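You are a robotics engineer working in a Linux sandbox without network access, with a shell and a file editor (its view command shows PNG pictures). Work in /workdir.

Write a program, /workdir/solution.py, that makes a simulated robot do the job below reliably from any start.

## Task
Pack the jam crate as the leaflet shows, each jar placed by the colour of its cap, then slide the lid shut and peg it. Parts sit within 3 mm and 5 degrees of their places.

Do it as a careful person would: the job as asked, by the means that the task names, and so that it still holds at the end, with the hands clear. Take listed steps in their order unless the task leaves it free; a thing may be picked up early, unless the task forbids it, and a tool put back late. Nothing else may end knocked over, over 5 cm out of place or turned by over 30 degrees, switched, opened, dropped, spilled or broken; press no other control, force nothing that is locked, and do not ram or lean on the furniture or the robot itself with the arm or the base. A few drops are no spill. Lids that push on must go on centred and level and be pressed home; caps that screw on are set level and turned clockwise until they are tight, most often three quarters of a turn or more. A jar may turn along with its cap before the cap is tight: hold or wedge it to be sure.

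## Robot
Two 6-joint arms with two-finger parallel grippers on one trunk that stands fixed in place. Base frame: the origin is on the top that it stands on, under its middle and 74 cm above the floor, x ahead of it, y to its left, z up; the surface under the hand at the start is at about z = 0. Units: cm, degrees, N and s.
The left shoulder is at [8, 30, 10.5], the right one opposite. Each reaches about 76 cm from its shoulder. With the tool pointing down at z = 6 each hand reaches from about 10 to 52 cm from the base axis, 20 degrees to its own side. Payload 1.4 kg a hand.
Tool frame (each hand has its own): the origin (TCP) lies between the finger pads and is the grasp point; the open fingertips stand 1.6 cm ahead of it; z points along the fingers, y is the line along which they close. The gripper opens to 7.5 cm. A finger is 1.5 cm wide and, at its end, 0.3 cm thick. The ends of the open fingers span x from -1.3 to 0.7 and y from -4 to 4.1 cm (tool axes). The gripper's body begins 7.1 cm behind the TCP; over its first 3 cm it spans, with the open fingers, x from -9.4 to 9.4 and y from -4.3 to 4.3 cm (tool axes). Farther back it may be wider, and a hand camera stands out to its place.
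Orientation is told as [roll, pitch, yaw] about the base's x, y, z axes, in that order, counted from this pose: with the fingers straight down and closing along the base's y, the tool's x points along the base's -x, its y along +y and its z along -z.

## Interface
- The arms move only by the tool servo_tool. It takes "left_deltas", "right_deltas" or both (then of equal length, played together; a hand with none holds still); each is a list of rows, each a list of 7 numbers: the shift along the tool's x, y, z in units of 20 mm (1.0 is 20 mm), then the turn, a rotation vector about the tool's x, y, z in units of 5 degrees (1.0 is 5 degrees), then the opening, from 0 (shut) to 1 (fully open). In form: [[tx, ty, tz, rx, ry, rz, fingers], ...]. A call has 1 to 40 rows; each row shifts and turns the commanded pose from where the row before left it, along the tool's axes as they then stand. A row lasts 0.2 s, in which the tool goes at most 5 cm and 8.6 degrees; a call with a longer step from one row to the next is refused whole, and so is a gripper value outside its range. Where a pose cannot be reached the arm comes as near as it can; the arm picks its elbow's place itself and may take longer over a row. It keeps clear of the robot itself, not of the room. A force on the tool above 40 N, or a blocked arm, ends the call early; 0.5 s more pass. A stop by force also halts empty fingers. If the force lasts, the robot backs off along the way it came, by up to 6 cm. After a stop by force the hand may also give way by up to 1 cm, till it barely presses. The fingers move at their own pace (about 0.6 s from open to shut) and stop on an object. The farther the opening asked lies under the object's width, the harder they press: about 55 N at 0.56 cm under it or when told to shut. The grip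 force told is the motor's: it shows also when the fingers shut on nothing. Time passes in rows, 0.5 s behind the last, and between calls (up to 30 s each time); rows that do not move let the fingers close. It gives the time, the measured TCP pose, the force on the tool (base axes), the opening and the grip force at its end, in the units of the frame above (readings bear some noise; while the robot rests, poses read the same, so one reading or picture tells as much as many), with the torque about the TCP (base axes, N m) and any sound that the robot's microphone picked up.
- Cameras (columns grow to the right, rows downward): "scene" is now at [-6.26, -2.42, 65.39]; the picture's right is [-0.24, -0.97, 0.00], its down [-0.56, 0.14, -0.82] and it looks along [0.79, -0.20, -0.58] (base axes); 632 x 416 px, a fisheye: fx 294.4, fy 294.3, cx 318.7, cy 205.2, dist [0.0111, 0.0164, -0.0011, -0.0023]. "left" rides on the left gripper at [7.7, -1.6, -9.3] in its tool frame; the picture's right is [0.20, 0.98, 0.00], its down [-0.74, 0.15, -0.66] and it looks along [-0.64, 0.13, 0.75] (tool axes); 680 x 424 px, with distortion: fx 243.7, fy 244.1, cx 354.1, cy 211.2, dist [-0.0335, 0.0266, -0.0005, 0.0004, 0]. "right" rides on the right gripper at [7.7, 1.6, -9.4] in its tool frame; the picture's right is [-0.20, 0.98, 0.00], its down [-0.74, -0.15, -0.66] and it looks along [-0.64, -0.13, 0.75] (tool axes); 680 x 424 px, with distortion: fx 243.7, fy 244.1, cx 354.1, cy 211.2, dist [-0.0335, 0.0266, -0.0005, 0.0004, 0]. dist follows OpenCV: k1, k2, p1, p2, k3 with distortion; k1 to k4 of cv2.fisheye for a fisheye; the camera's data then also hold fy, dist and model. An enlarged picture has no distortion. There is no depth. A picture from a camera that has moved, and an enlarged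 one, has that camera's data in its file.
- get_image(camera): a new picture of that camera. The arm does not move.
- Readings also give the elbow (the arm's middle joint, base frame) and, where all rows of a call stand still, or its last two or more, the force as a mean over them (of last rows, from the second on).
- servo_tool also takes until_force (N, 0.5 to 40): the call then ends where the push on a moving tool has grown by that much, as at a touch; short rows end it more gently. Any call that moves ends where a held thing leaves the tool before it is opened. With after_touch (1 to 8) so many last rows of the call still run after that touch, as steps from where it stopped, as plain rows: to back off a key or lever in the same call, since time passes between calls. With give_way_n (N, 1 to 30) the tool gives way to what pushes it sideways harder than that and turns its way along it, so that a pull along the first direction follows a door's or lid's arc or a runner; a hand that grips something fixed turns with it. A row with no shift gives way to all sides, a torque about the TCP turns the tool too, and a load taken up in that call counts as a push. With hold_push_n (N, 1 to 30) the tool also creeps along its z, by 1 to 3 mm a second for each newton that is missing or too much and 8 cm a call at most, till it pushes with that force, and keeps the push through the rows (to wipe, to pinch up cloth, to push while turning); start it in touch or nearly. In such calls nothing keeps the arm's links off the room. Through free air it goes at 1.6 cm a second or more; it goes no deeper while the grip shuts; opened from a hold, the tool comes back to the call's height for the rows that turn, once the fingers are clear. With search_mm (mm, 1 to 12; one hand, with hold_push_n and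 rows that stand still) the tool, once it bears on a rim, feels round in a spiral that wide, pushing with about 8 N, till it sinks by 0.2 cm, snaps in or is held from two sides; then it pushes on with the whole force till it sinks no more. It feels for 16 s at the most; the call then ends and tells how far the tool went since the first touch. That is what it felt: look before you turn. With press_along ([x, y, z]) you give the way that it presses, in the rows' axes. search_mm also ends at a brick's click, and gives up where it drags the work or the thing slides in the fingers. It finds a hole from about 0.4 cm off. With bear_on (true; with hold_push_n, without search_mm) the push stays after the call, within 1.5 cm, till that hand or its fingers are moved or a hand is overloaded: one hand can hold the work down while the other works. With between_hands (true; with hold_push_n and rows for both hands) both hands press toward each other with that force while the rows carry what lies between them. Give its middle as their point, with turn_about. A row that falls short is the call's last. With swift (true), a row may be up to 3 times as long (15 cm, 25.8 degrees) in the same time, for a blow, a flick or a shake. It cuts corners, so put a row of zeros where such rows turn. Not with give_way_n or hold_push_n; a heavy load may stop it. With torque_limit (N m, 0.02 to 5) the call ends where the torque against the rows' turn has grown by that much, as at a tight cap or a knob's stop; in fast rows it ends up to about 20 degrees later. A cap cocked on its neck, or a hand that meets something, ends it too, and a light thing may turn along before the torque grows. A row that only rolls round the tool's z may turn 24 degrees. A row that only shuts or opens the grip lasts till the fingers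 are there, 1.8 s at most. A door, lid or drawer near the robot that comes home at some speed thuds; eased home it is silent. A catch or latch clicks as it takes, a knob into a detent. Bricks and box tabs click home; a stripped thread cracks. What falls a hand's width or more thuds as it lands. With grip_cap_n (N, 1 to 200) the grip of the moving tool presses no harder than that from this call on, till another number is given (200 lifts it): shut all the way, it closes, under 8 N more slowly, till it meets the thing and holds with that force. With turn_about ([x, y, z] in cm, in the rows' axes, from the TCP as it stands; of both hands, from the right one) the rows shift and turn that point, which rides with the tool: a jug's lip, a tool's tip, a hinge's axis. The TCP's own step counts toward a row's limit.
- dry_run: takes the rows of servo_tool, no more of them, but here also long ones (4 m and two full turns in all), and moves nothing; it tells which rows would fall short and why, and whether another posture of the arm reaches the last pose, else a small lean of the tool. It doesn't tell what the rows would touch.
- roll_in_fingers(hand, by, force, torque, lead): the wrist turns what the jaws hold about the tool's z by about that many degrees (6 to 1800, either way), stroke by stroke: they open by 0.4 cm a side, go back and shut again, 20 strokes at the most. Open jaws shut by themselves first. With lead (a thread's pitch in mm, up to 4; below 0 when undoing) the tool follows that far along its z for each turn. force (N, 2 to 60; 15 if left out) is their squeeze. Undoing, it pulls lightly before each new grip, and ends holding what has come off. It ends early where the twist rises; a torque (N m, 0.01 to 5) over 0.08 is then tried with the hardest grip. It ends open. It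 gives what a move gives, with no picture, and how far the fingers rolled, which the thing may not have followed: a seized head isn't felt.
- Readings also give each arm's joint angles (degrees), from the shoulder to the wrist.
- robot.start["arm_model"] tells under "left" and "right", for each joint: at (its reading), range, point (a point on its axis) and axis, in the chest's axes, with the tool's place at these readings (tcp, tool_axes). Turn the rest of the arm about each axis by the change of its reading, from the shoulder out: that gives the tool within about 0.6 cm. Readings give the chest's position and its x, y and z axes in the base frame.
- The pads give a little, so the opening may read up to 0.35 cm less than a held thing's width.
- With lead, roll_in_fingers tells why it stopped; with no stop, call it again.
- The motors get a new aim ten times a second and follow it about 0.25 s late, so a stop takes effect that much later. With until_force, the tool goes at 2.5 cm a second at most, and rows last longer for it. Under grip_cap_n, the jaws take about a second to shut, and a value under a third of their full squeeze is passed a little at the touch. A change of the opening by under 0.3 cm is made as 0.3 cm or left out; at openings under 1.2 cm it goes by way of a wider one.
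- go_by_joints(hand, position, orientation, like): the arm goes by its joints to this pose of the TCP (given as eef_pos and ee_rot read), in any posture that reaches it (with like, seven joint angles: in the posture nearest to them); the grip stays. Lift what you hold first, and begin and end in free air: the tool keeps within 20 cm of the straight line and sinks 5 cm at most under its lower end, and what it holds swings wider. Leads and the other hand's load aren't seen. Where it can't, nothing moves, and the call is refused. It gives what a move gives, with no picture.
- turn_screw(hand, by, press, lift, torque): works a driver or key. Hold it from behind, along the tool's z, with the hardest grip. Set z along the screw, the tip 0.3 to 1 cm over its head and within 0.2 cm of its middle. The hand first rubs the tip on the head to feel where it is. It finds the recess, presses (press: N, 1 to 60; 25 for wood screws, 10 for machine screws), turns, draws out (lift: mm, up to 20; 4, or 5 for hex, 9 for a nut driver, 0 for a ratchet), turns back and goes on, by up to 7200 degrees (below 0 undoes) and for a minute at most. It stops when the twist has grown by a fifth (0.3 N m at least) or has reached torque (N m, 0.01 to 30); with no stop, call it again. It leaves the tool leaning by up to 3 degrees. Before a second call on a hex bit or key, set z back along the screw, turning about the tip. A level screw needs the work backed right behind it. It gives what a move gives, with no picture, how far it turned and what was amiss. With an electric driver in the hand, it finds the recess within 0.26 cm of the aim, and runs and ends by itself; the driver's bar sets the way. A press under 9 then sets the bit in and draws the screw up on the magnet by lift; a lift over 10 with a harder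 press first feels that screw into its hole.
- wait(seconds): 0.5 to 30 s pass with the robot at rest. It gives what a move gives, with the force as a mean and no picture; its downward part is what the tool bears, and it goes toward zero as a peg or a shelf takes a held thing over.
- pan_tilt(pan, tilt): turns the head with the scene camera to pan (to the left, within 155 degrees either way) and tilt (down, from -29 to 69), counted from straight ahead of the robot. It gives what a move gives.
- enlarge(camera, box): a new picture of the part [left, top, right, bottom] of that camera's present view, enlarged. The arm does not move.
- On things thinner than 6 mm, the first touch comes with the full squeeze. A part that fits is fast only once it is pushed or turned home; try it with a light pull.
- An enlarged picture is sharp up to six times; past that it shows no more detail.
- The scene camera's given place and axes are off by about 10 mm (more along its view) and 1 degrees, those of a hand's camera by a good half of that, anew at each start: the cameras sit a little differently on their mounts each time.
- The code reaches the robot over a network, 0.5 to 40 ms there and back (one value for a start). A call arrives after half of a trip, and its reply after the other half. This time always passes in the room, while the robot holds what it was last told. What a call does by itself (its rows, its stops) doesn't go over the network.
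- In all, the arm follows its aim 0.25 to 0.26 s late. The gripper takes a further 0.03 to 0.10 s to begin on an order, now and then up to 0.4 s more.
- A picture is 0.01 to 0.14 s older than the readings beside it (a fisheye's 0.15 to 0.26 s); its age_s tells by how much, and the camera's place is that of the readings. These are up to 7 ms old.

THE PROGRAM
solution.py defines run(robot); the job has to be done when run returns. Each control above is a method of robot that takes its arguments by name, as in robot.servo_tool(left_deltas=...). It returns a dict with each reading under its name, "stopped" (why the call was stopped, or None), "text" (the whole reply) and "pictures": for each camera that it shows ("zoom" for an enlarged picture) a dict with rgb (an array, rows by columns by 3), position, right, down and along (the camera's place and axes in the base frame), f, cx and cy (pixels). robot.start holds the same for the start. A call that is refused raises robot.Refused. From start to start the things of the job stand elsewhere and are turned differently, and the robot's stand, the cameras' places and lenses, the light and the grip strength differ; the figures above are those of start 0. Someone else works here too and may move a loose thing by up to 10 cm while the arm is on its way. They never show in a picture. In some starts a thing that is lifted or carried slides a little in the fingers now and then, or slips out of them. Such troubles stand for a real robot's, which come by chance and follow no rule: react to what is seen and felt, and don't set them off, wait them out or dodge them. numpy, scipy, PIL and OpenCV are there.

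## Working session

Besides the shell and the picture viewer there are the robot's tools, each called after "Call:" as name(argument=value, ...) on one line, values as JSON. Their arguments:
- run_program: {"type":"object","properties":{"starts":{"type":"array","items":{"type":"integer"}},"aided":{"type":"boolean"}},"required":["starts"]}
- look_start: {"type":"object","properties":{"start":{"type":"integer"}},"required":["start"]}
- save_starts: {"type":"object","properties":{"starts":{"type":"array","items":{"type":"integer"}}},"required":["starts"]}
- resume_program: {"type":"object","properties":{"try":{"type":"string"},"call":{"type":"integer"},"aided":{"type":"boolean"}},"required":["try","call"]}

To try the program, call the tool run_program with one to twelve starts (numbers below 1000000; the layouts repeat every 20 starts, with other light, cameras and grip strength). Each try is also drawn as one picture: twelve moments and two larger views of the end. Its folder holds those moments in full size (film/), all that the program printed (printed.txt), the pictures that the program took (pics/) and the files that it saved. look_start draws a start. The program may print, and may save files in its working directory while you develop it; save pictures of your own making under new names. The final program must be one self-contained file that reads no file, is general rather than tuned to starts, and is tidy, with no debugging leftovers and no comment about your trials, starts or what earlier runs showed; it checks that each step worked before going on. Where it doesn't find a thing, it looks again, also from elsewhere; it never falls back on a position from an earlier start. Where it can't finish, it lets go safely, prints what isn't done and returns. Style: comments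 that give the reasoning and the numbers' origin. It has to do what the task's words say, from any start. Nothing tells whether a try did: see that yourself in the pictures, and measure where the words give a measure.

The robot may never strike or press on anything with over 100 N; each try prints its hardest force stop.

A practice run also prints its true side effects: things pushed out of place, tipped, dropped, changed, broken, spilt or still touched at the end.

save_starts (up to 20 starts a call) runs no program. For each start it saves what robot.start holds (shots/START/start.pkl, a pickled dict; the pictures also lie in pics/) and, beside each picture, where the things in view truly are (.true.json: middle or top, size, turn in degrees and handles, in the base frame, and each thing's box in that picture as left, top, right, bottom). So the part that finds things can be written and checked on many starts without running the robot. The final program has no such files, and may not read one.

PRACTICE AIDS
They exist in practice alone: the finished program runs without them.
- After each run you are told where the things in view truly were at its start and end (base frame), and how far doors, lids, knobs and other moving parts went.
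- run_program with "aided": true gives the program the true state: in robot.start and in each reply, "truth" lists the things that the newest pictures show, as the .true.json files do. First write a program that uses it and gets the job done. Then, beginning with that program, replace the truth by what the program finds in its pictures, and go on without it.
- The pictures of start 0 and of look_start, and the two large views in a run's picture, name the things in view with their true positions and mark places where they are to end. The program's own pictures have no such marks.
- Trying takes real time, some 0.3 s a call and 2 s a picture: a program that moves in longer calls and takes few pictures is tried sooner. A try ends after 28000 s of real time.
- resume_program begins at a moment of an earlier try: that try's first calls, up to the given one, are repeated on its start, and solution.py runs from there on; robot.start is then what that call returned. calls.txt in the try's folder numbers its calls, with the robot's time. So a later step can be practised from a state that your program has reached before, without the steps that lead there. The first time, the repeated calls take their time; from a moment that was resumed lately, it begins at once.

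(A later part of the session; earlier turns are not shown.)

```bash
cd /workdir; cat src/h_job.py
```

```text
# ---------------------------------------------------------------- the job

# The leaflet's cells, as (cell along the crate from its closed end, side): with the open end
# to the right, red, yellow and purple go into the far row and then green, orange and blue into the near one.
# Each row's middle jar comes last, since the fingers that set an end jar down need its room.
CELLS = {"red": (-1, 1), "purple": (1, 1), "yellow": (0, 1), "green": (-1, -1), "blue": (1, -1), "orange": (0, -1)}

# Sigmas of poses: three shifts, three turns.
UPRIGHT = np.array([1.0, 1.0, 0.03, 0.1, 0.1, 3.0])  # a thing that stands about where it is thought
NUDGED = np.array([0.12, 0.12, 0, 0, 0, 0.6])  # how far rubbing parts may have pushed the crate
IN_HOLDER = [0.15, 0.15, 0.03, 0.5, 0.1, 0.6]  # a part in its holder on the tray
CREPT = [0.03, 0.01, 0.05, 0.15, 0.4, 0.05]  # how a held part may shift between two looks
PLAY = {"divider": [0.12, 0.12, 0.1, 0.5, 0.3, 1.5], "jar": [0.2, 0.2, 0.03, 0.1, 0.1, 0.01],  # a part in its place
        "lid": [0.3, 0.08, 0.05, 0.2, 0.2, 0.3], "peg": [0.06, 0.06, 0.12, 1.0, 1.0, 0.01]}

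WORK_YAW = -90.0  # the crate is packed with its open end toward the parts tray, where the lid has room
TABLE = (8, 50, -42, 48)  # the part of the table that is searched: x from, to, y from, to
CLEAR_Z = 10.2  # carried things pass at this height, over the crate's rim and the jars


class Lost(Trouble):
    """A thing is not where it was believed to be."""


def grip_pose(x, tip_z, lean, heading=180.0):
    """The tool in a thing's frame, with the middle of its fingertips at x and tip_z."""
    return tool_pose((x, 0, tip_z), heading, lean) @ pose((-0.15, 0, -1.6))


class Part(Thing):
    """A thing to be fitted: by which arm, how it is gripped and where it belongs in the crate."""

    def __init__(self, belief, name, shape, arm, grip, width, opening, place, holder=None):
        super().__init__(belief, name, shape)
        self.arm, self.grip, self.width, self.opening, self.release = arm, grip, width, opening, opening
        self.place, self.holder, self.aim = place, holder, np.zeros(6)
        self.fitted, self.source, self.resets = False, None, 0
        self.round, self.kind = bool(shape.drums), name.split()[-1]
        self.weight = {"jar": 1.0, "lid": 0.25}.get(self.kind, 0.0)
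        self.radius = float(np.abs(shape.corners[:, :2]).max())
        # A part slides downward and turns about the pads; it turns less if it hangs right under them.
        self.pivot = carry(grip, (0, 0, 1.0))
        self.slide = [0.08, 0.02, 0.5, 0.4, 2.0 if self.round else 5.0, 0.1]

    @property
    def waiting(self):
        return not self.fitted and self.arm.held is not self

    @property
    def gripped(self):
        """Whether the shut fingers stand at the part's width; their pads give by about 1 mm."""
        return abs(self.arm.gap - self.width + 0.1) < 0.09 + 0.08 * self.width


class Jar(Part):
    """A jar is held by its cap, since its cell leaves no room for fingers beside the glass."""

    def __init__(self, belief, colour, arms):
        super().__init__(belief, f"{colour} jar", jar_shape(), arms[0], grip_pose(0, JAR_TALL - 1.1, 0), 2 * CAP_RADIUS,
                         None, None)
        self.colour, self.arms = colour, arms
        self.plan_grip(inside=False)

    def plan_grip(self, inside):
        """Upright fingers across the cell's diagonal, their flaring sides toward the crate's middle, fit
        beside walls and neighbours. Coming from the tray, the left hand reaches over the rim like that only at the
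        closed end; farther on it has to lean, and closes along the crate.

        A jar may slide by a centimetre while it is carried, so the grip is deep; but the glass's shoulder
        and the dividers' tops are 1.6 under the cap's top, and a leaning fingertip dips by 0.2 more.
        """
        along, side = CELLS[self.colour]
        if inside or along < 0:
            depth, lean, heading = 1.1 if inside else 1.45, 0, side * (-135 if along > 0 else -45)
        else:
            depth, lean, heading = 1.25, 20, 90
        self.arm = self.arms[inside and along > 0]
        self.grip = grip_pose(0, JAR_TALL - depth, lean, 0)
        self.opening = self.width + (0.65 if inside else 1.6)
        self.place = flat(along * CELL_X, side * CELL_Y, FLOOR, heading)
        # Over the near wall a leaning hand sees only the cap, and takes the jar to be 1 mm nearer than it is.
        self.aim[1] = -0.1 if lean and side < 0 else 0.0
        # Round a middle jar leaning fingers open till their backs, 0.48 thick, have its neighbours in their places.
        self.release = 2 * (CELL_X - CAP_RADIUS - 0.48) if lean and not along else self.width + 0.35


class Job:
    def __init__(self, robot):
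        self.robot = robot
        belief = self.belief = Belief()
        self.head = Head(robot, belief)
        self.right, self.left = right, left = Arm(robot, belief, "right"), Arm(robot, belief, "left")
        self.crate = Thing(belief, "crate", crate_shape())
        self.parts_tray = Thing(belief, "parts tray", tray_shape(14, 13.5, 2.2), 8)
        self.jar_tray = Thing(belief, "jar tray", tray_shape(9, 13.5, 1.6), 8)
        self.long = Part(belief, "long divider", divider_shape(9, (-NOTCH_X, NOTCH_X), 2.6, DIVIDER_TALL), right,
                         grip_pose(0, DIVIDER_TALL - 2.0, 15), DIVIDER_THICK, 2.4,
                         flat(0, 0, FLOOR), flat(0, 10.5, TRAY_FLOOR))
        # A short divider is gripped off its middle, where the long one will cross it.
        self.shorts = [Part(belief, f"{n} short divider", divider_shape(5.95, (0,), 0, 2.6), right,
                            grip_pose(2.1, DIVIDER_TALL - 1.8, 20), DIVIDER_THICK, 2.0,
                            flat(side * NOTCH_X, 0, FLOOR, -90), flat(side * 6.8, 5.0, TRAY_FLOOR))
                       for n, side in (("first", -1), ("second", 1))]
        self.jars = [Jar(belief, colour, (left, right)) for colour in CELLS]
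        self.lid = Part(belief, "lid", lid_shape(), right, grip_pose(1.8, LID_THICK + 0.45, 15), 1.56, 4.0,
                        flat(CRATE_X - LID_X, 0, SILL + 0.02), flat(-2.2, -5.5, 1.8))
        self.peg = Part(belief, "peg", peg_shape(), right, grip_pose(0, PEG_TALL - 1.25, 15), 2 * HEAD_RADIUS, 4.0,
                        flat(PEG_X, 0, SILL + LID_THICK - HEAD_FOOT), flat(10.8, -6.0, TRAY_FLOOR))
        self.kit = [self.long, *self.shorts, self.lid, self.peg]
        self.steps = [[self.long, *self.shorts], self.jars, [self.lid], [self.peg]]
        self.parts = sum(self.steps, [])
        self.things = [self.crate, self.parts_tray, self.jar_tray, *self.parts]
        self.working = None
        # The open fingers show how each camera sits on its mount.
        for arm in (right, left):
            arm.fingers.shape = finger_shape(arm.gap)
            fit = self.fit(arm.fingers, arm.camera, Picture(robot.start["pictures"][arm.side]))
            if fit.share > 0.6:
                fit.accept()

    # ------------------------------------------------------------ looking

    def screens(self, camera, thing):
        """All that may stand between a camera and a thing."""
        screens = [(t.shape, t.seen_from(camera), 0.03) for t in self.things if t is not thing and t.known]
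        for arm in (self.right, self.left):
            hand = arm.fingers.seen_from(camera)
            if thing is not arm.fingers:
                screens.append((finger_shape(arm.gap), hand, 0.1))
            if camera is not arm.camera:
                screens.append((arm.limbs(), hand, 0.0))
        return screens

    def fit(self, thing, camera, picture, leeway=(0,) * 6):
        return Fit(thing, camera, picture, self.screens(camera, thing), leeway)

    def match(self, thing, camera, picture):
        """Correct the belief by how a thing shows in a picture: True if seen, False if missing, None if unclear.

        Clutter alone gives a share of about 0.5, the thing itself 0.7 to 1. That a thing has moved is
        believed only where nothing else can pass for it: in the fingers, or if it is the crate.
        """
        fit = self.fit(thing, camera, picture)
        if fit.count < 12:
            return None
        is_crate = thing is self.crate
        may_move = fit.count > 150 if is_crate else thing.parent is camera.parent
        if may_move and (fit.share < (0.9 if is_crate else 0.75) or fit.oddness > 12):
            moved = self.fit(thing, camera, picture, 6 * NUDGED if is_crate else thing.slide)
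            if moved.count > 0.7 * fit.count and moved.merit > max(fit.merit + 0.05, 0.7):
                fit = moved
        if fit.share < (0.74 if is_crate else 0.65):
            return False if fit.count > 60 else None
        if fit.oddness > 40:
            return None
        fit.accept()
        return True

    def see(self, arm, *needed, aids=()):
        """Take a picture with a hand's camera; aids are further things that help to place that camera."""
        picture = arm.look()
        for thing in aids:
            self.match(thing, arm.camera, picture)
        for thing in needed:
            if not self.match(thing, arm.camera, picture):
                raise Lost(f"the {thing.name} is not where it should be")
        return picture

    def close_up(self, eye, *things, margin=1.5):
        corners = np.vstack([carry(thing.pose(), thing.shape.corners) for thing in things])[:, :2]
        centre = (corners.min(0) + corners.max(0)) / 2
        return eye.look(centre, margin + max(np.linalg.norm(corners - centre, axis=1).max(), 5))

    def oversee(self, *things):
        """A second view from the head, which sees lengths that the hand's camera sees end-on."""
        picture = self.close_up(self.head, *things)
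        return [self.cap_fits(thing, self.head.camera, picture) and self.match(thing, self.head.camera, picture)
                for thing in things]

    def cap_fits(self, thing, camera, picture):
        """Whether the place where a jar's cap should show has that cap's colour; other things always pass."""
        if thing not in self.jars:
            return True
        pixels = picture.pixels(carry(thing.seen_from(camera), CAP_DISC))
        return bool(picture.sample(pixels[None], coloured(picture, thing.colour)).mean() > 0.4)

    def park(self, arm):
        goal = arm.eased(tool_pose((25, 39 if arm is self.left else -39, 17), 0, 10))
        if length((goal - arm.pose())[:3, 3]) > 3:
            arm.swing(goal)

    # ------------------------------------------------------------ searching

    def survey(self):
        """With both hands out of the way, make sure where the crate and all loose parts are."""
        self.park(self.right)
        self.park(self.left)
        self.working = None
        self.seek(self.crate, self.find_crate)
        kit, jars = ([part for part in parts if part.waiting] for parts in (self.kit, self.jars))
        if kit:
            self.seek(self.parts_tray, self.find_parts_tray)
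        for part in kit:
            self.seek(part, self.find_in_crate, self.find_in_holder, self.find_lid)
        # The jars are sought before their tray, since they hide much of its rim.
        for jar in jars:
            self.seek(jar, self.find_in_crate, self.find_jar)
        if not self.jar_tray.known:
            self.seek(self.jar_tray, self.find_jar_tray)
        for jar in jars:
            if jar.parent is None:
                on_tray = all(np.abs(jar.seen_from(self.jar_tray)[:2, 3]) < self.jar_tray.shape.corners.max(0)[:2])
                jar.assume(None, lambda T: [T[2, 3] - TRAY_FLOOR * on_tray], [0.05])

    def seek(self, thing, *finders):
        """If a thing is not where it was last seen, search from the head, then from each hand in two directions."""
        if thing.known and self.oversee(thing)[0]:
            return
        for arm, heading in (None, 0), (self.right, 10), (self.left, -10), (self.right, 65), (self.left, -65):
            if arm is None or arm.held is None:
                thing.rest = None
                eye = self.head if arm is None else self.peer(arm, heading)
                found = any(finder(thing, eye) for finder in finders)
                if arm is not None:
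                    self.park(arm)
                if found:
                    return
        thing.rest = None
        raise Lost(f"the {thing.name} is not to be seen")

    def peer(self, arm, heading):
        """Use a hand's camera as a lookout; the large things that are known tell where it stands."""
        arm.opening = 1.0
        arm.swing(arm.eased(flat(*arm.chain.foot, 0, heading) @ tool_pose((18, 0, 19), 0, 10)))
        eye = Lookout(self.robot, arm.side, arm.camera)
        for thing in (self.crate, self.lid):
            if thing.known:
                self.match(thing, eye.camera, eye.overview())
        return eye

    def choose(self, thing, eye, picture, parent, poses, sigmas):
        """Put a thing at that one of some poses from which it fits a picture best."""
        def merit(T):
            thing.put(parent, T, sigmas)
            fit = self.fit(thing, eye.camera, picture)
            return fit.merit * (fit.count > 30)
        thing.put(parent, max(poses, key=merit), sigmas)

    def locate(self, thing, eye, picture, least=0.7):
        """Like match, for a thing whose place was only guessed; so the picture says nothing of the camera's."""
        fit = self.fit(thing, eye.camera, picture)
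        if fit.count < 30 or fit.share < least:
            thing.rest = None
            return False
        thing.loosen([30, 30, 0, 0, 0, 0 if thing.shape.drums else 60])
        fit.accept()
        return True

    def find(self, thing, eye, area, sigmas=UPRIGHT, height=0.0, least=0.7):
        """Search an area for a thing that stands flat, then make sure in a close picture which way round it is."""
        overview = eye.overview()
        poses = sweep(overview, eye.camera.pose(), thing.shape, [flat(0, 0, height, yaw) for yaw in range(0, 360, 5)], area, 4)
        if not poses:
            return False
        self.choose(thing, eye, overview, None, poses, sigmas)
        picture = self.close_up(eye, thing, margin=3)
        self.choose(thing, eye, picture, None, [thing.rest, thing.rest @ flat(0, 0, 0, 180)], sigmas)
        return self.locate(thing, eye, picture, least)

    def find_crate(self, crate, eye):
        """It is usually between the trays."""
        return any(self.find(crate, eye, area, least=0.75) for area in ((14, 46, -16, 20), TABLE))

    def find_parts_tray(self, tray, eye):
        """It is sought together with the parts that stand in its holders, first on the right."""
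        rim, untouched = tray.shape, [part for part in self.kit if part.source is None]
        for part in untouched:
            part.rest = None
        tray.shape = joined([(rim, np.eye(4))] + [(part.shape, part.holder) for part in untouched])
        try:
            found = any(self.find(tray, eye, area, least=0.6) for area in ((20, 44, -40, -10), TABLE))
        finally:
            tray.shape = rim
        for part in untouched:
            part.put(tray, part.holder, IN_HOLDER)
        return found

    def find_jar_tray(self, tray, eye):
        x, y = np.median([jar.pose()[:2, 3] for jar in self.jars], axis=0)
        return self.find(tray, eye, (x - 6, x + 6, y - 6, y + 6), least=0.6)

    def find_in_crate(self, part, eye):
        """A part that the hand has had may be in its place; the lid may be anywhere along its grooves."""
        if part.source is None:
            return False
        shifts = range(18) if part is self.lid else [0]
        picture = self.close_up(eye, self.crate, margin=1.5 + max(shifts) / 2)
        self.choose(part, eye, picture, self.crate, [flat(x, 0) @ part.place for x in shifts], PLAY[part.kind])
        return (self.cap_fits(part, eye.camera, picture) and self.fit(part, eye.camera, picture).share > 0.75
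                and self.match(part, eye.camera, picture))

    def find_in_holder(self, part, eye):
        part.put(self.parts_tray, part.holder, IN_HOLDER)
        return self.match(part, eye.camera, self.close_up(eye, part))

    def find_lid(self, part, eye):
        """A lid that lies about, perhaps on the edge of something, can still be taken by its handle."""
        return part is self.lid and self.find(part, eye, TABLE, [1, 1, 0.8, 4, 4, 3], 1.0, 0.75)

    def find_jar(self, jar, eye):
        """Find a jar anywhere on the table by its outline and its cap's colour."""
        overview = eye.overview()
        paint = coloured(overview, jar.colour), CAP_DISC
        for T in sweep(overview, eye.camera.pose(), jar.shape, [flat(0, 0, TRAY_FLOOR / 2)], TABLE, 3, paint):
            jar.put(None, T, [0.8, 0.8, TRAY_FLOOR / 2, 0.1, 0.1, 0.01])
            picture = self.close_up(eye, jar, margin=4)
            if self.cap_fits(jar, eye.camera, picture) and self.locate(jar, eye, picture):
                return True
        return False

    # ------------------------------------------------------------ bringing the crate round

    def work_place(self):
        """Where the crate can turn freely between the trays, near enough for both hands."""
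        def free(point):
            gaps = [length(point) - 5.5]
            for thing in self.things:
                if thing is not self.crate and thing.parent is None and thing.known:
                    local = carry(inverse(thing.pose()), (*point, 0))[:2]
                    gaps.append(length(np.maximum(np.abs(local) - np.abs(thing.shape.corners[:, :2]).max(0), 0)))
            return min(gaps) - np.hypot(CRATE_X, CRATE_Y)
        points = [np.array([x, y]) for x in np.arange(22, 27, 0.5) for y in np.arange(-5, 9, 0.25)]
        return max(points, key=lambda point: min(free(point), 1.2) - 0.12 * length(point - (23, 2.5)))

    def drag_plan(self, place):
        """The arm, the grip on a wall and the crate's poses that bring it farthest toward its work pose."""
        start = self.crate.pose()
        yaw, spin = yaw_of(start), wrap(WORK_YAW - yaw_of(start))
        wall_y, wall_x = (CRATE_Y + INNER_Y) / 2, (CRATE_X + INNER_X) / 2
        walls = [flat(0, wall_y), flat(0, -wall_y), flat(-wall_x, 0, 0, 90)]
        depth = 1.2 if any(jar.fitted for jar in self.jars) else 2.6  # the fingers stay over the caps
        for share in (1, 0.6, 0.3, 0):
            steps = int(np.ceil(abs(share * spin) / 20))
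            poses = [flat(*start[:2, 3], 0, yaw), flat(*place, 0, yaw)]
            poses += [flat(*place, 0, yaw + share * spin * (k + 1) / steps) for k in range(steps)]
            plans = []
            for arm in [arm for arm in (self.right, self.left) if arm.held is None]:
                for wall in walls:
                    for heading in (0, 180):
                        grip = wall @ grip_pose(0, RIM - depth, 12, heading)
                        tools = [pose((0, 0, 4)) @ poses[0] @ grip] + [T @ grip for T in poses] + [pose((0, 0, 4)) @ poses[-1] @ grip]
                        plans.append((arm.room(*tools), arm, grip, poses))
            best = max(plans, key=lambda plan: plan[0])
            if best[0] > 4:
                return best[1:]
        raise Trouble("no grip on the crate is in reach")

    def bring_crate(self):
        """Drag the crate to its work pose by one wall. Once packing has begun it may stand twice as far off."""
        slack = 2 if self.long.fitted else 1
        for _ in range(4):
            place = self.work_place()
            now = self.crate.pose()
            if length(now[:2, 3] - place) < 1.5 * slack and abs(wrap(yaw_of(now) - WORK_YAW)) < 4 * slack:
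                return
            arm, grip, poses = self.drag_plan(place)
            self.view_crate(arm)
            arm.set_gap(3.2)
            arm.swing(arm.eased(pose((0, 0, 7)) @ self.crate.pose() @ grip))
            self.see(arm, self.crate)
            arm.go(arm.eased(pose((0, 0, 3.8)) @ self.crate.pose() @ grip))
            self.see(arm, self.crate)
            arm.go(self.crate.pose() @ grip, pace=1.0)
            arm.set_gap(0)
            if not 0.6 < arm.gap < 1.7:
                raise Lost("the fingers missed the crate's wall")
            self.crate.hang_on(arm)
            arm.go(*[T @ grip for T in poses[1:]], pace=1.2, learn=False)
            self.set_crate_down()
            arm.set_gap(3.2)
            arm.go(arm.eased(pose((0, 0, 4)) @ arm.pose()), arm.eased(pose((0, 0, 7)) @ arm.pose()))
            self.see(arm, self.crate)
            self.park(arm)
        raise Trouble("the crate does not come round")

    def set_crate_down(self):
        now = self.crate.pose()
        self.crate.put(None, flat(*now[:2, 3], 0, yaw_of(now)), UPRIGHT * [0.5, 0.5, 1, 1, 1, 1])

    def view_crate(self, arm):
        """Look at the whole crate from the arm's own side."""
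        centre = self.crate.pose()[:3, 3]
        heading = arm.chain.bearing(centre)
        arm.opening = 1.0
        arm.swing(arm.eased(flat(*centre[:2], 0, heading) @ tool_pose((-7, 0, 18), 0, 15)))
        # Had the crate been moved, the hand's picture alone would pass that off as an error of the arm.
        if self.oversee(self.crate) == [False]:
            raise Lost("the crate is not where it should be")
        self.see(arm, self.crate)
```

```bash
cd /workdir; cat src/i_steps.py src/j_run.py
```

```text
    # ------------------------------------------------------------ picking up

    def aids_for(self, part):
        """Large things near a part, which tell where the camera is before the part itself is sought."""
        if part in self.jars:
            return [jar for jar in self.jars if jar is not part and not jar.fitted]
        return [other for other in (self.lid,) if other is not part and not other.fitted]

    def approach(self, part, T):
        """The tool's poses for a part at T: a first look from 8 cm, a second just over it, and the grip.

        A divider is hard to tell from other lines when it is seen on edge, so the first look is from its side.
        """
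        arm, grip = part.arm, T @ part.grip
        aside = 4.5 * np.sign(T[:2, 1] @ (arm.chain.foot - T[:2, 3])) * T[:3, 1] * (part.kind == "divider")
        return [arm.eased(pose(aside + [0, 0, 8.5]) @ grip), arm.eased(pose((0, 0, 3.0)) @ grip), grip]

    def lifted(self, part, T, tool):
        """The tool's pose that has a part, now at T, high enough to be carried."""
        rise = pose((0, 0, CLEAR_Z - T[2, 3]))
        return part.arm.eased(rise @ tool, (rise @ T)[:3, 3], part.radius)

    def choose_grip(self, part):
        """Turn a symmetrical part's frame so that its grip lies best in reach."""
        def merit(spin):
            T = part.pose() @ flat(0, 0, 0, spin)
            try:
                first, second, grip = self.approach(part, T)
                lean = length(turn_of(inverse(grip) @ self.lifted(part, T, grip)))
                return min(part.arm.room(grip, second), 15) - lean / 2 - abs(spin) / 100
            except Trouble:
                return -180
        spins = (0,) if part is self.lid else (0, 180) if part.kind == "divider" else range(-160, 181, 20)
        part.respin(max(spins, key=merit))

    def grasp(self, part):
        inside = self.entered(part)
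        if part in self.jars:
            part.plan_grip(inside)
        self.change_to(part.arm)
        arm = part.arm
        if inside:
            part.respin(-self.offset(part)[5] * part.round)
        else:
            self.choose_grip(part)
        arm.opening = part.opening / FULL_GAP
        arm.swing(self.approach(part, part.pose())[0])
        picture = self.see(arm, part, aids=[self.crate] if inside else self.aids_for(part))
        if not self.cap_fits(part, arm.camera, picture):
            part.rest = None
            raise Lost(f"the jar under the hand is not the {part.name}")
        arm.go(self.approach(part, part.pose())[1])
        self.see(arm, part, aids=[self.crate] * inside)
        arm.go(part.pose() @ part.grip, pace=0.8)
        arm.settle(part.pose() @ part.grip, 0.15)
        self.see(arm, part)
        arm.set_gap(0)
        if not part.gripped:
            raise Lost(f"the fingers missed the {part.name}")
        # The shut fingers centre a part and lay it flat against their pads.
        arm.held, part.source = part, part.pose()
        part.hang_on(arm)
        part.loosen([0.04, 0.3, 0.04, 2.0, 0.4, 0.01 if part.round else 2.0])
        part.assume(arm, lambda T: (carry(T, part.pivot)[1], T[1, 2], 0 if part.round else T[1, 0]), (0.04, 0.01, 0.006))

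    def check_grip(self, part):
        if not part.gripped:
            raise Lost(f"the {part.name} has slipped out of the fingers")

    def lift(self, part):
        arm = part.arm
        free = pose((0, 0, 2.6)) @ arm.pose()
        arm.go(free, pace=0.6, learn=False, load=part.weight)
        self.check_grip(part)
        # The soft arm stays well behind if more than the part hangs on it.
        if length((free - arm.pose())[:3, 3]) > 0.8:
            self.put_back(part)
            raise Lost(f"the {part.name} does not come free")
        arm.go(self.lifted(part, part.pose(), arm.pose()))
        self.see(arm, part)
        if part in self.jars and (inverse(part.seen_from(arm)) - part.grip)[2, 3] > 0.35:
            self.put_back(part)
            raise Lost(f"the {part.name} has slid in the fingers and has to be gripped anew")

    def put_back(self, part):
        """Set a held part down where it was taken from."""
        arm = part.arm
        tool = part.source @ inverse(part.seen_from(arm))
        if length((tool - arm.pose())[:2, 3]) > 3:
            arm.swing(self.lifted(part, part.source, tool), pace=2.2)
        arm.go(pose((0, 0, 2.6)) @ tool, tool, pace=0.6, learn=False)
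        arm.follow([arm.angles] * 3, load=0.0)
        arm.set_gap(part.opening)
        arm.held, part.parent, part.rest = None, None, None
        self.withdraw(arm)

    # ------------------------------------------------------------ putting in

    def tool_for(self, part, offset):
        """The tool's pose that has the held part at its place, moved by offset (six numbers, the crate's axes)."""
        T = pose(part.place[:3, 3] + offset[:3], turn(offset[3:]) @ part.place[:3, :3])
        return self.crate.pose() @ T @ inverse(part.seen_from(part.arm))

    def offset(self, part):
        """How far a part is from its place: a shift and a turn in the crate's axes."""
        T = part.seen_from(self.crate)
        return np.r_[T[:3, 3] - part.place[:3, 3], turn_of(T[:3, :3] @ part.place[:3, :3].T)]

    def entered(self, part):
        """Whether a part is all but in its place, or the lid's nose in the grooves."""
        offset = self.offset(part)
        return bool(length(offset[1:3]) < 1 and (self.lid_depth() > 1.1 if part is self.lid else abs(offset[0]) < 1))

    def misfit(self, part):
        """How far a part is off its place, as a share of the 3 mm and 5 degrees that are allowed."""
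        offset = self.offset(part)
        return max(length(offset[:3]) / 0.3, length(offset[3:5 if part.round else 6]) / 5)

    def hover(self, part, offset):
        T = self.tool_for(part, np.array(offset, float))
        return part.arm.eased(T, (T @ part.seen_from(part.arm))[:3, 3], part.radius)

    def bring(self, part):
        """Carry a part over its place, or the lid in front of its grooves."""
        offset = self.lid_offset(-2.0, rise=2.0) if part is self.lid else (0, 0, CLEAR_Z - part.place[2, 3], 0, 0, 0)
        part.arm.swing(self.hover(part, offset), pace=2.2)
        self.look_at(part)

    def look_at(self, part):
        """Measure a held part against the crate from the hand and from the head; each hides some from one of them.

        The part may have crept in the fingers since the last look.
        """
        arm = part.arm
        self.check_grip(part)
        part.loosen(CREPT)
        near = self.match(self.crate, arm.camera, self.see(arm, part))
        # The gripper hides the small parts from the head.
        far = self.oversee(self.crate, *[part] * (part in (self.long, self.lid)))[0]
        if near is False or far is False or not (near or far):
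            raise Lost("the crate is not where it should be")

    def line_up(self, part, goal, tolerance):
        """Hold a part at an offset from its place, till it looks to be within tolerance of it."""
        arm = part.arm
        arm.go(self.hover(part, goal), pace=0.6, load=part.weight)
        self.look_at(part)
        arm.settle(self.hover(part, goal), tolerance, part.radius)

    def height(self, part):
        """How far the highest corner of a part's foot is over its place."""
        corners = part.shape.corners
        foot = corners[corners[:, 2] < corners[:, 2].min() + 0.01]
        return float((carry(part.seen_from(self.crate), foot) - carry(part.place, foot))[:, 2].max())

    def sink(self, part, edge, aside, sway):
        """Lower a part past an edge that lies this far over its place. Tells whether it got past.

        The arm is a spring of under 1 N per mm, so aiming 6 mm beyond the edge presses with about 5 N.
        If the part catches, it is rubbed about on the edge with half of that.
        """
        arm = part.arm
        goal = np.array(aside, float) + [0, 0, edge - 0.6, 0, 0, 0]
        for size in (0, 0.7, 1.0, 1.3):
            if size:
                phases = np.linspace(0, 2 * np.pi, 31)[1:]
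                rubs = [goal + [0, 0, 0.25, 0, 0, 0] + size * np.array([sway[0] * np.sin(2 * a), sway[1] * np.sin(3 * a),
                                                                       0, 0, 0, sway[2] * np.sin(a)]) for a in phases]
                arm.follow(arm.path_to([self.tool_for(part, rub) for rub in rubs]))
            arm.go(self.tool_for(part, goal), pace=0.3, learn=False)
            if self.height(part) < edge - 0.3:
                return True
        return False

    def enter(self, part, edge, tolerance, aside=(0,) * 6, sway=(0.25, 0.25, 0)):
        """Get a part past an edge; where it stays caught, lift it off, measure again and retry."""
        for _ in range(5):
            self.line_up(part, np.array(aside, float) + [0, 0, edge + 0.45, 0, 0, 0], tolerance)
            entered = self.sink(part, edge, aside, sway)
            self.crate.loosen(NUDGED)
            if entered:
                return
        raise Trouble(f"the {part.name} does not go in")

    def seat(self, part):
        """Set a part down on its place with a light push. A jar has room to land aside, and then is set down
        again with that allowed for."""
        arm, aside = part.arm, part.aim.copy()
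        for attempt in range(3):
            if attempt:
                aside[:2] -= 0.7 * (self.offset(part) - part.aim)[:2]
                arm.go(self.tool_for(part, aside + [0, 0, 0.6, 0, 0, 0]), pace=0.5, learn=False)
            for push in (0.15, 1.0):
                arm.go(self.tool_for(part, aside - [0, 0, push, 0, 0, 0]), pace=0.5, learn=False)
                if self.offset(part)[2] < 0.4:
                    break
            else:
                raise Trouble(f"the {part.name} does not go down")
            if part not in self.jars:
                break
            self.look_at(part)
            if length((self.offset(part) - part.aim)[:2]) < 0.14:
                break
        arm.follow([arm.angles] * 3, load=0.0)

    def let_go(self, part):
        arm = part.arm
        arm.set_gap(part.release)
        arm.held = None
        part.put(self.crate, part.place, PLAY[part.kind])
        self.crate.loosen(NUDGED)
        self.withdraw(arm)
        self.see(arm, self.crate, part)
        part.fitted = True

    def withdraw(self, arm):
        """Take an empty hand straight up, out of whatever it is in."""
        arm.go(pose((0, 0, 2.5)) @ arm.pose(), pace=0.8, learn=False, load=0.0)
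        arm.go(arm.eased(pose((0, 0, 16 - arm.pose()[2, 3])) @ arm.pose()))

    def start_divider(self, part):
        # Square to the walls a divider has 1 mm of play; turned askew it passes the rim with 4 mm.
        skew = 16 if part is self.long else 20
        skew = max(skew, -skew, key=lambda angle: part.arm.room(self.hover(part, (0, 0, RIM, 0, 0, angle))))
        self.enter(part, RIM - FLOOR, 0.2, (0, 0, 0, 0, 0, skew))
        edge = GUIDE_TOP - FLOOR if part is self.long else DIVIDER_TALL
        part.arm.go(self.hover(part, (0, 0, edge + 0.7, 0, 0, skew)), pace=0.5, learn=False)
        if part is self.long:
            self.enter(part, edge, 0.08, sway=(0, 0.25, 1.3))
        else:
            self.enter(part, edge, 0.15, sway=(0.25, 0, 0))
            part.arm.go(self.hover(part, (0, 0, DIVIDER_TALL / 2, 0, 0, 0)), pace=0.5, learn=False)

    def start_jar(self, jar):
        """Past the rim it keeps 2.5 mm more from the walls than in its cell."""
        self.enter(jar, RIM - FLOOR, 0.2, (*-0.25 * np.sign(jar.place[:2, 3].round()), 0, 0, 0, 0))
        self.enter(jar, DIVIDER_TALL, 0.15, jar.aim)

    def start_peg(self, peg):
        """At its stop the lid's hole lies 1.5 mm short of the sill's; once in it, the peg draws the lid into line."""
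        self.lid.loosen([0.2, 0, 0, 0, 0, 0])
        self.see(peg.arm, aids=[self.crate, self.lid])
        self.enter(peg, HEAD_FOOT, 0.06, (self.offset(self.lid)[0], 0, 0, 0, 0, 0))
        if not self.sink(peg, HEAD_FOOT - LID_THICK, (0,) * 6, (0.42, 0.15, 0)):
            raise Trouble("the peg does not find the sill's hole")
        self.lid.put(self.crate, self.lid.place, PLAY["lid"])

    # ------------------------------------------------------------ closing

    def lid_offset(self, depth, aside=0.0, rise=0.0, dip=0.0):
        """The lid's offset when its nose is this deep in the crate and dips by an angle."""
        return np.array([2 * LID_X - depth, aside, rise + LID_X * np.sin(np.radians(dip)), 0, -dip, 0])

    def lid_depth(self):
        return 2 * LID_X - self.offset(self.lid)[0]

    def try_grooves(self, lid):
        """Get the nose into the grooves, which leave it 1 mm of play up and down. Tells whether it is in.

        It comes a little high, touches the lips and slides down them onto the sill; failing that it is rubbed about.
        """
        arm = lid.arm
        self.line_up(lid, self.lid_offset(-0.7, 0, 0.15, 1.0), 0.08)
        way = [self.lid_offset(0.3, 0, 0.15, 1.0), self.lid_offset(0.5, 0, -0.1, 1.0), self.lid_offset(0.7, 0, 0, 1.0)]
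        arm.go(*[self.tool_for(lid, goal) for goal in way], pace=0.1, learn=False)
        for size in (0.25, 0.35, 0.45):
            if self.lid_depth() > 0.45:
                break
            rubs = [self.lid_offset(0.55, 0.6 * size * np.sin(3 * a), size * np.sin(2 * a), 1.0)
                    for a in np.linspace(0, 2 * np.pi, 37)[1:]]
            arm.follow(arm.path_to([self.tool_for(lid, rub) for rub in rubs + way[-1:]]))
        if self.lid_depth() > 0.45:
            arm.go(self.tool_for(lid, self.lid_offset(1.8, 0, 0, 0.5)), pace=0.3, learn=False)
        self.crate.loosen(NUDGED)
        self.look_at(lid)
        return self.lid_depth() > 1.1

    def start_lid(self, lid):
        if not any(self.try_grooves(lid) for _ in range(6)):
            raise Trouble("the lid does not enter its grooves")

    def slide_shut(self, lid):
        """Push the lid along in stages, each aimed anew, and at last 4 mm beyond its stop: that is about 4 N."""
        for depth in (6, 12, 18.5, 2 * LID_X + 0.4):
            if depth > self.lid_depth():
                lid.arm.go(self.tool_for(lid, self.lid_offset(depth)), pace=0.6, learn=False, load=0.0)
                self.crate.loosen(NUDGED)
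                self.look_at(lid)
        if self.lid_depth() < 2 * LID_X - 0.5:
            raise Trouble("the lid sticks")

    # ------------------------------------------------------------ the whole job

    def change_to(self, arm):
        """Only one arm at a time is over the table. A look at the crate tells how its readings are off."""
        if self.working is not arm:
            self.park(self.left if arm is self.right else self.right)
            self.working = arm
            if arm.held is None:
                self.view_crate(arm)

    def fit_part(self, part):
        """Take a part from wherever it is, or is held, to its place."""
        if part.waiting:
            self.grasp(part)
            if not self.entered(part):
                self.lift(part)
        self.change_to(part.arm)
        if not self.entered(part):
            self.bring(part)
            {"divider": self.start_divider, "jar": self.start_jar, "lid": self.start_lid, "peg": self.start_peg}[part.kind](part)
        if part is self.lid:
            self.slide_shut(part)
        else:
            if part in self.jars:
                self.line_up(part, part.aim + (0, 0, 0.7, 0, 0, 0), 0.1)
            self.seat(part)
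        self.let_go(part)

    def inspect(self, parts):
        """Measure fitted parts afresh from the head, to about 0.5 mm; neighbours and fingers may have pushed them."""
        self.park(self.right)
        self.park(self.left)
        for part in parts:
            part.put(self.crate, part.place, PLAY[part.kind])
        crate_seen, *seen = self.oversee(self.crate, *parts)
        if not crate_seen:
            raise Lost("the crate is not where it should be")
        for part in [part for part, there in zip(parts, seen) if there is False]:
            part.fitted, part.rest = False, None
            raise Lost(f"the {part.name} is not in its place")

    def pack(self):
        """Do whatever is left, in the leaflet's order. A step ends when its parts sit within 0.7 of what is allowed."""
        self.survey()
        if self.lid.parent is not self.crate:
            self.bring_crate()
        while self.steps:
            parts = self.steps[0]
            for part in parts:
                if not part.fitted:
                    self.fit_part(part)
            self.inspect(parts)
            worst = max(parts, key=lambda part: self.misfit(part) * (part.resets < 3))
            if self.misfit(worst) > 0.7 and worst.resets < 3:
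                worst.fitted, worst.resets = False, worst.resets + 1
            else:
                self.steps.pop(0)

    def recover(self):
        """Get both hands into free air after some trouble; a part that is still gripped is kept."""
        for arm in (self.right, self.left):
            part = arm.held
            if part is not None and part.gripped:
                if part is self.lid and self.lid_depth() > -1 and self.height(part) < 1:
                    arm.go(self.tool_for(part, self.lid_offset(-2.0)), pace=0.6, learn=False)
                if part.pose()[2, 3] < CLEAR_Z - 3:
                    arm.go(pose((0, 0, CLEAR_Z - 2 - part.pose()[2, 3])) @ arm.pose(), pace=0.6, learn=False)
                arm.go(self.lifted(part, part.pose(), arm.pose()), load=part.weight)
                part.loosen(part.slide)
                if self.match(part, arm.camera, arm.look()):
                    continue
                self.put_back(part)
            elif part is not None:
                arm.held, part.parent, part.rest = None, None, None
            if self.crate.parent is arm:
                self.set_crate_down()
            if arm.opening == 0:
                arm.set_gap(arm.gap + 0.8)
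            if arm.pose()[2, 3] < 14:
                self.withdraw(arm)
            # What was learnt about this arm may rest on a thing that had been moved.
            self.belief.fade(arm.parts, 0.0, arm.ERRORS)

    def give_up(self):
        """Set down what is held and take both hands clear."""
        self.recover()
        for arm in (self.right, self.left):
            if arm.held is not None:
                self.put_back(arm.held)
            self.park(arm)

    def undone(self):
        return [part.name for part in self.parts
                if not part.fitted or not part.known or self.misfit(part) > 1]


def run(robot):
    """Work on after any trouble, till four in a row have brought no further part into its place."""
    job = Job(robot)
    troubles, best = 0, 0
    while job.steps and troubles < 4:
        try:
            if troubles:
                job.recover()
            job.pack()
        except (Trouble, robot.Refused) as trouble:
            print("Trouble:", trouble)
            fitted = sum(part.fitted for part in job.parts)
            troubles, best = (1, fitted) if fitted > best else (troubles + 1, best)
    if job.steps:
        try:
            job.give_up()
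        except (Trouble, robot.Refused) as trouble:
            print("Trouble:", trouble)
    undone = job.undone()
    print("Not done: " + ", ".join(undone) if undone else "The crate is packed, shut and pegged.")
```

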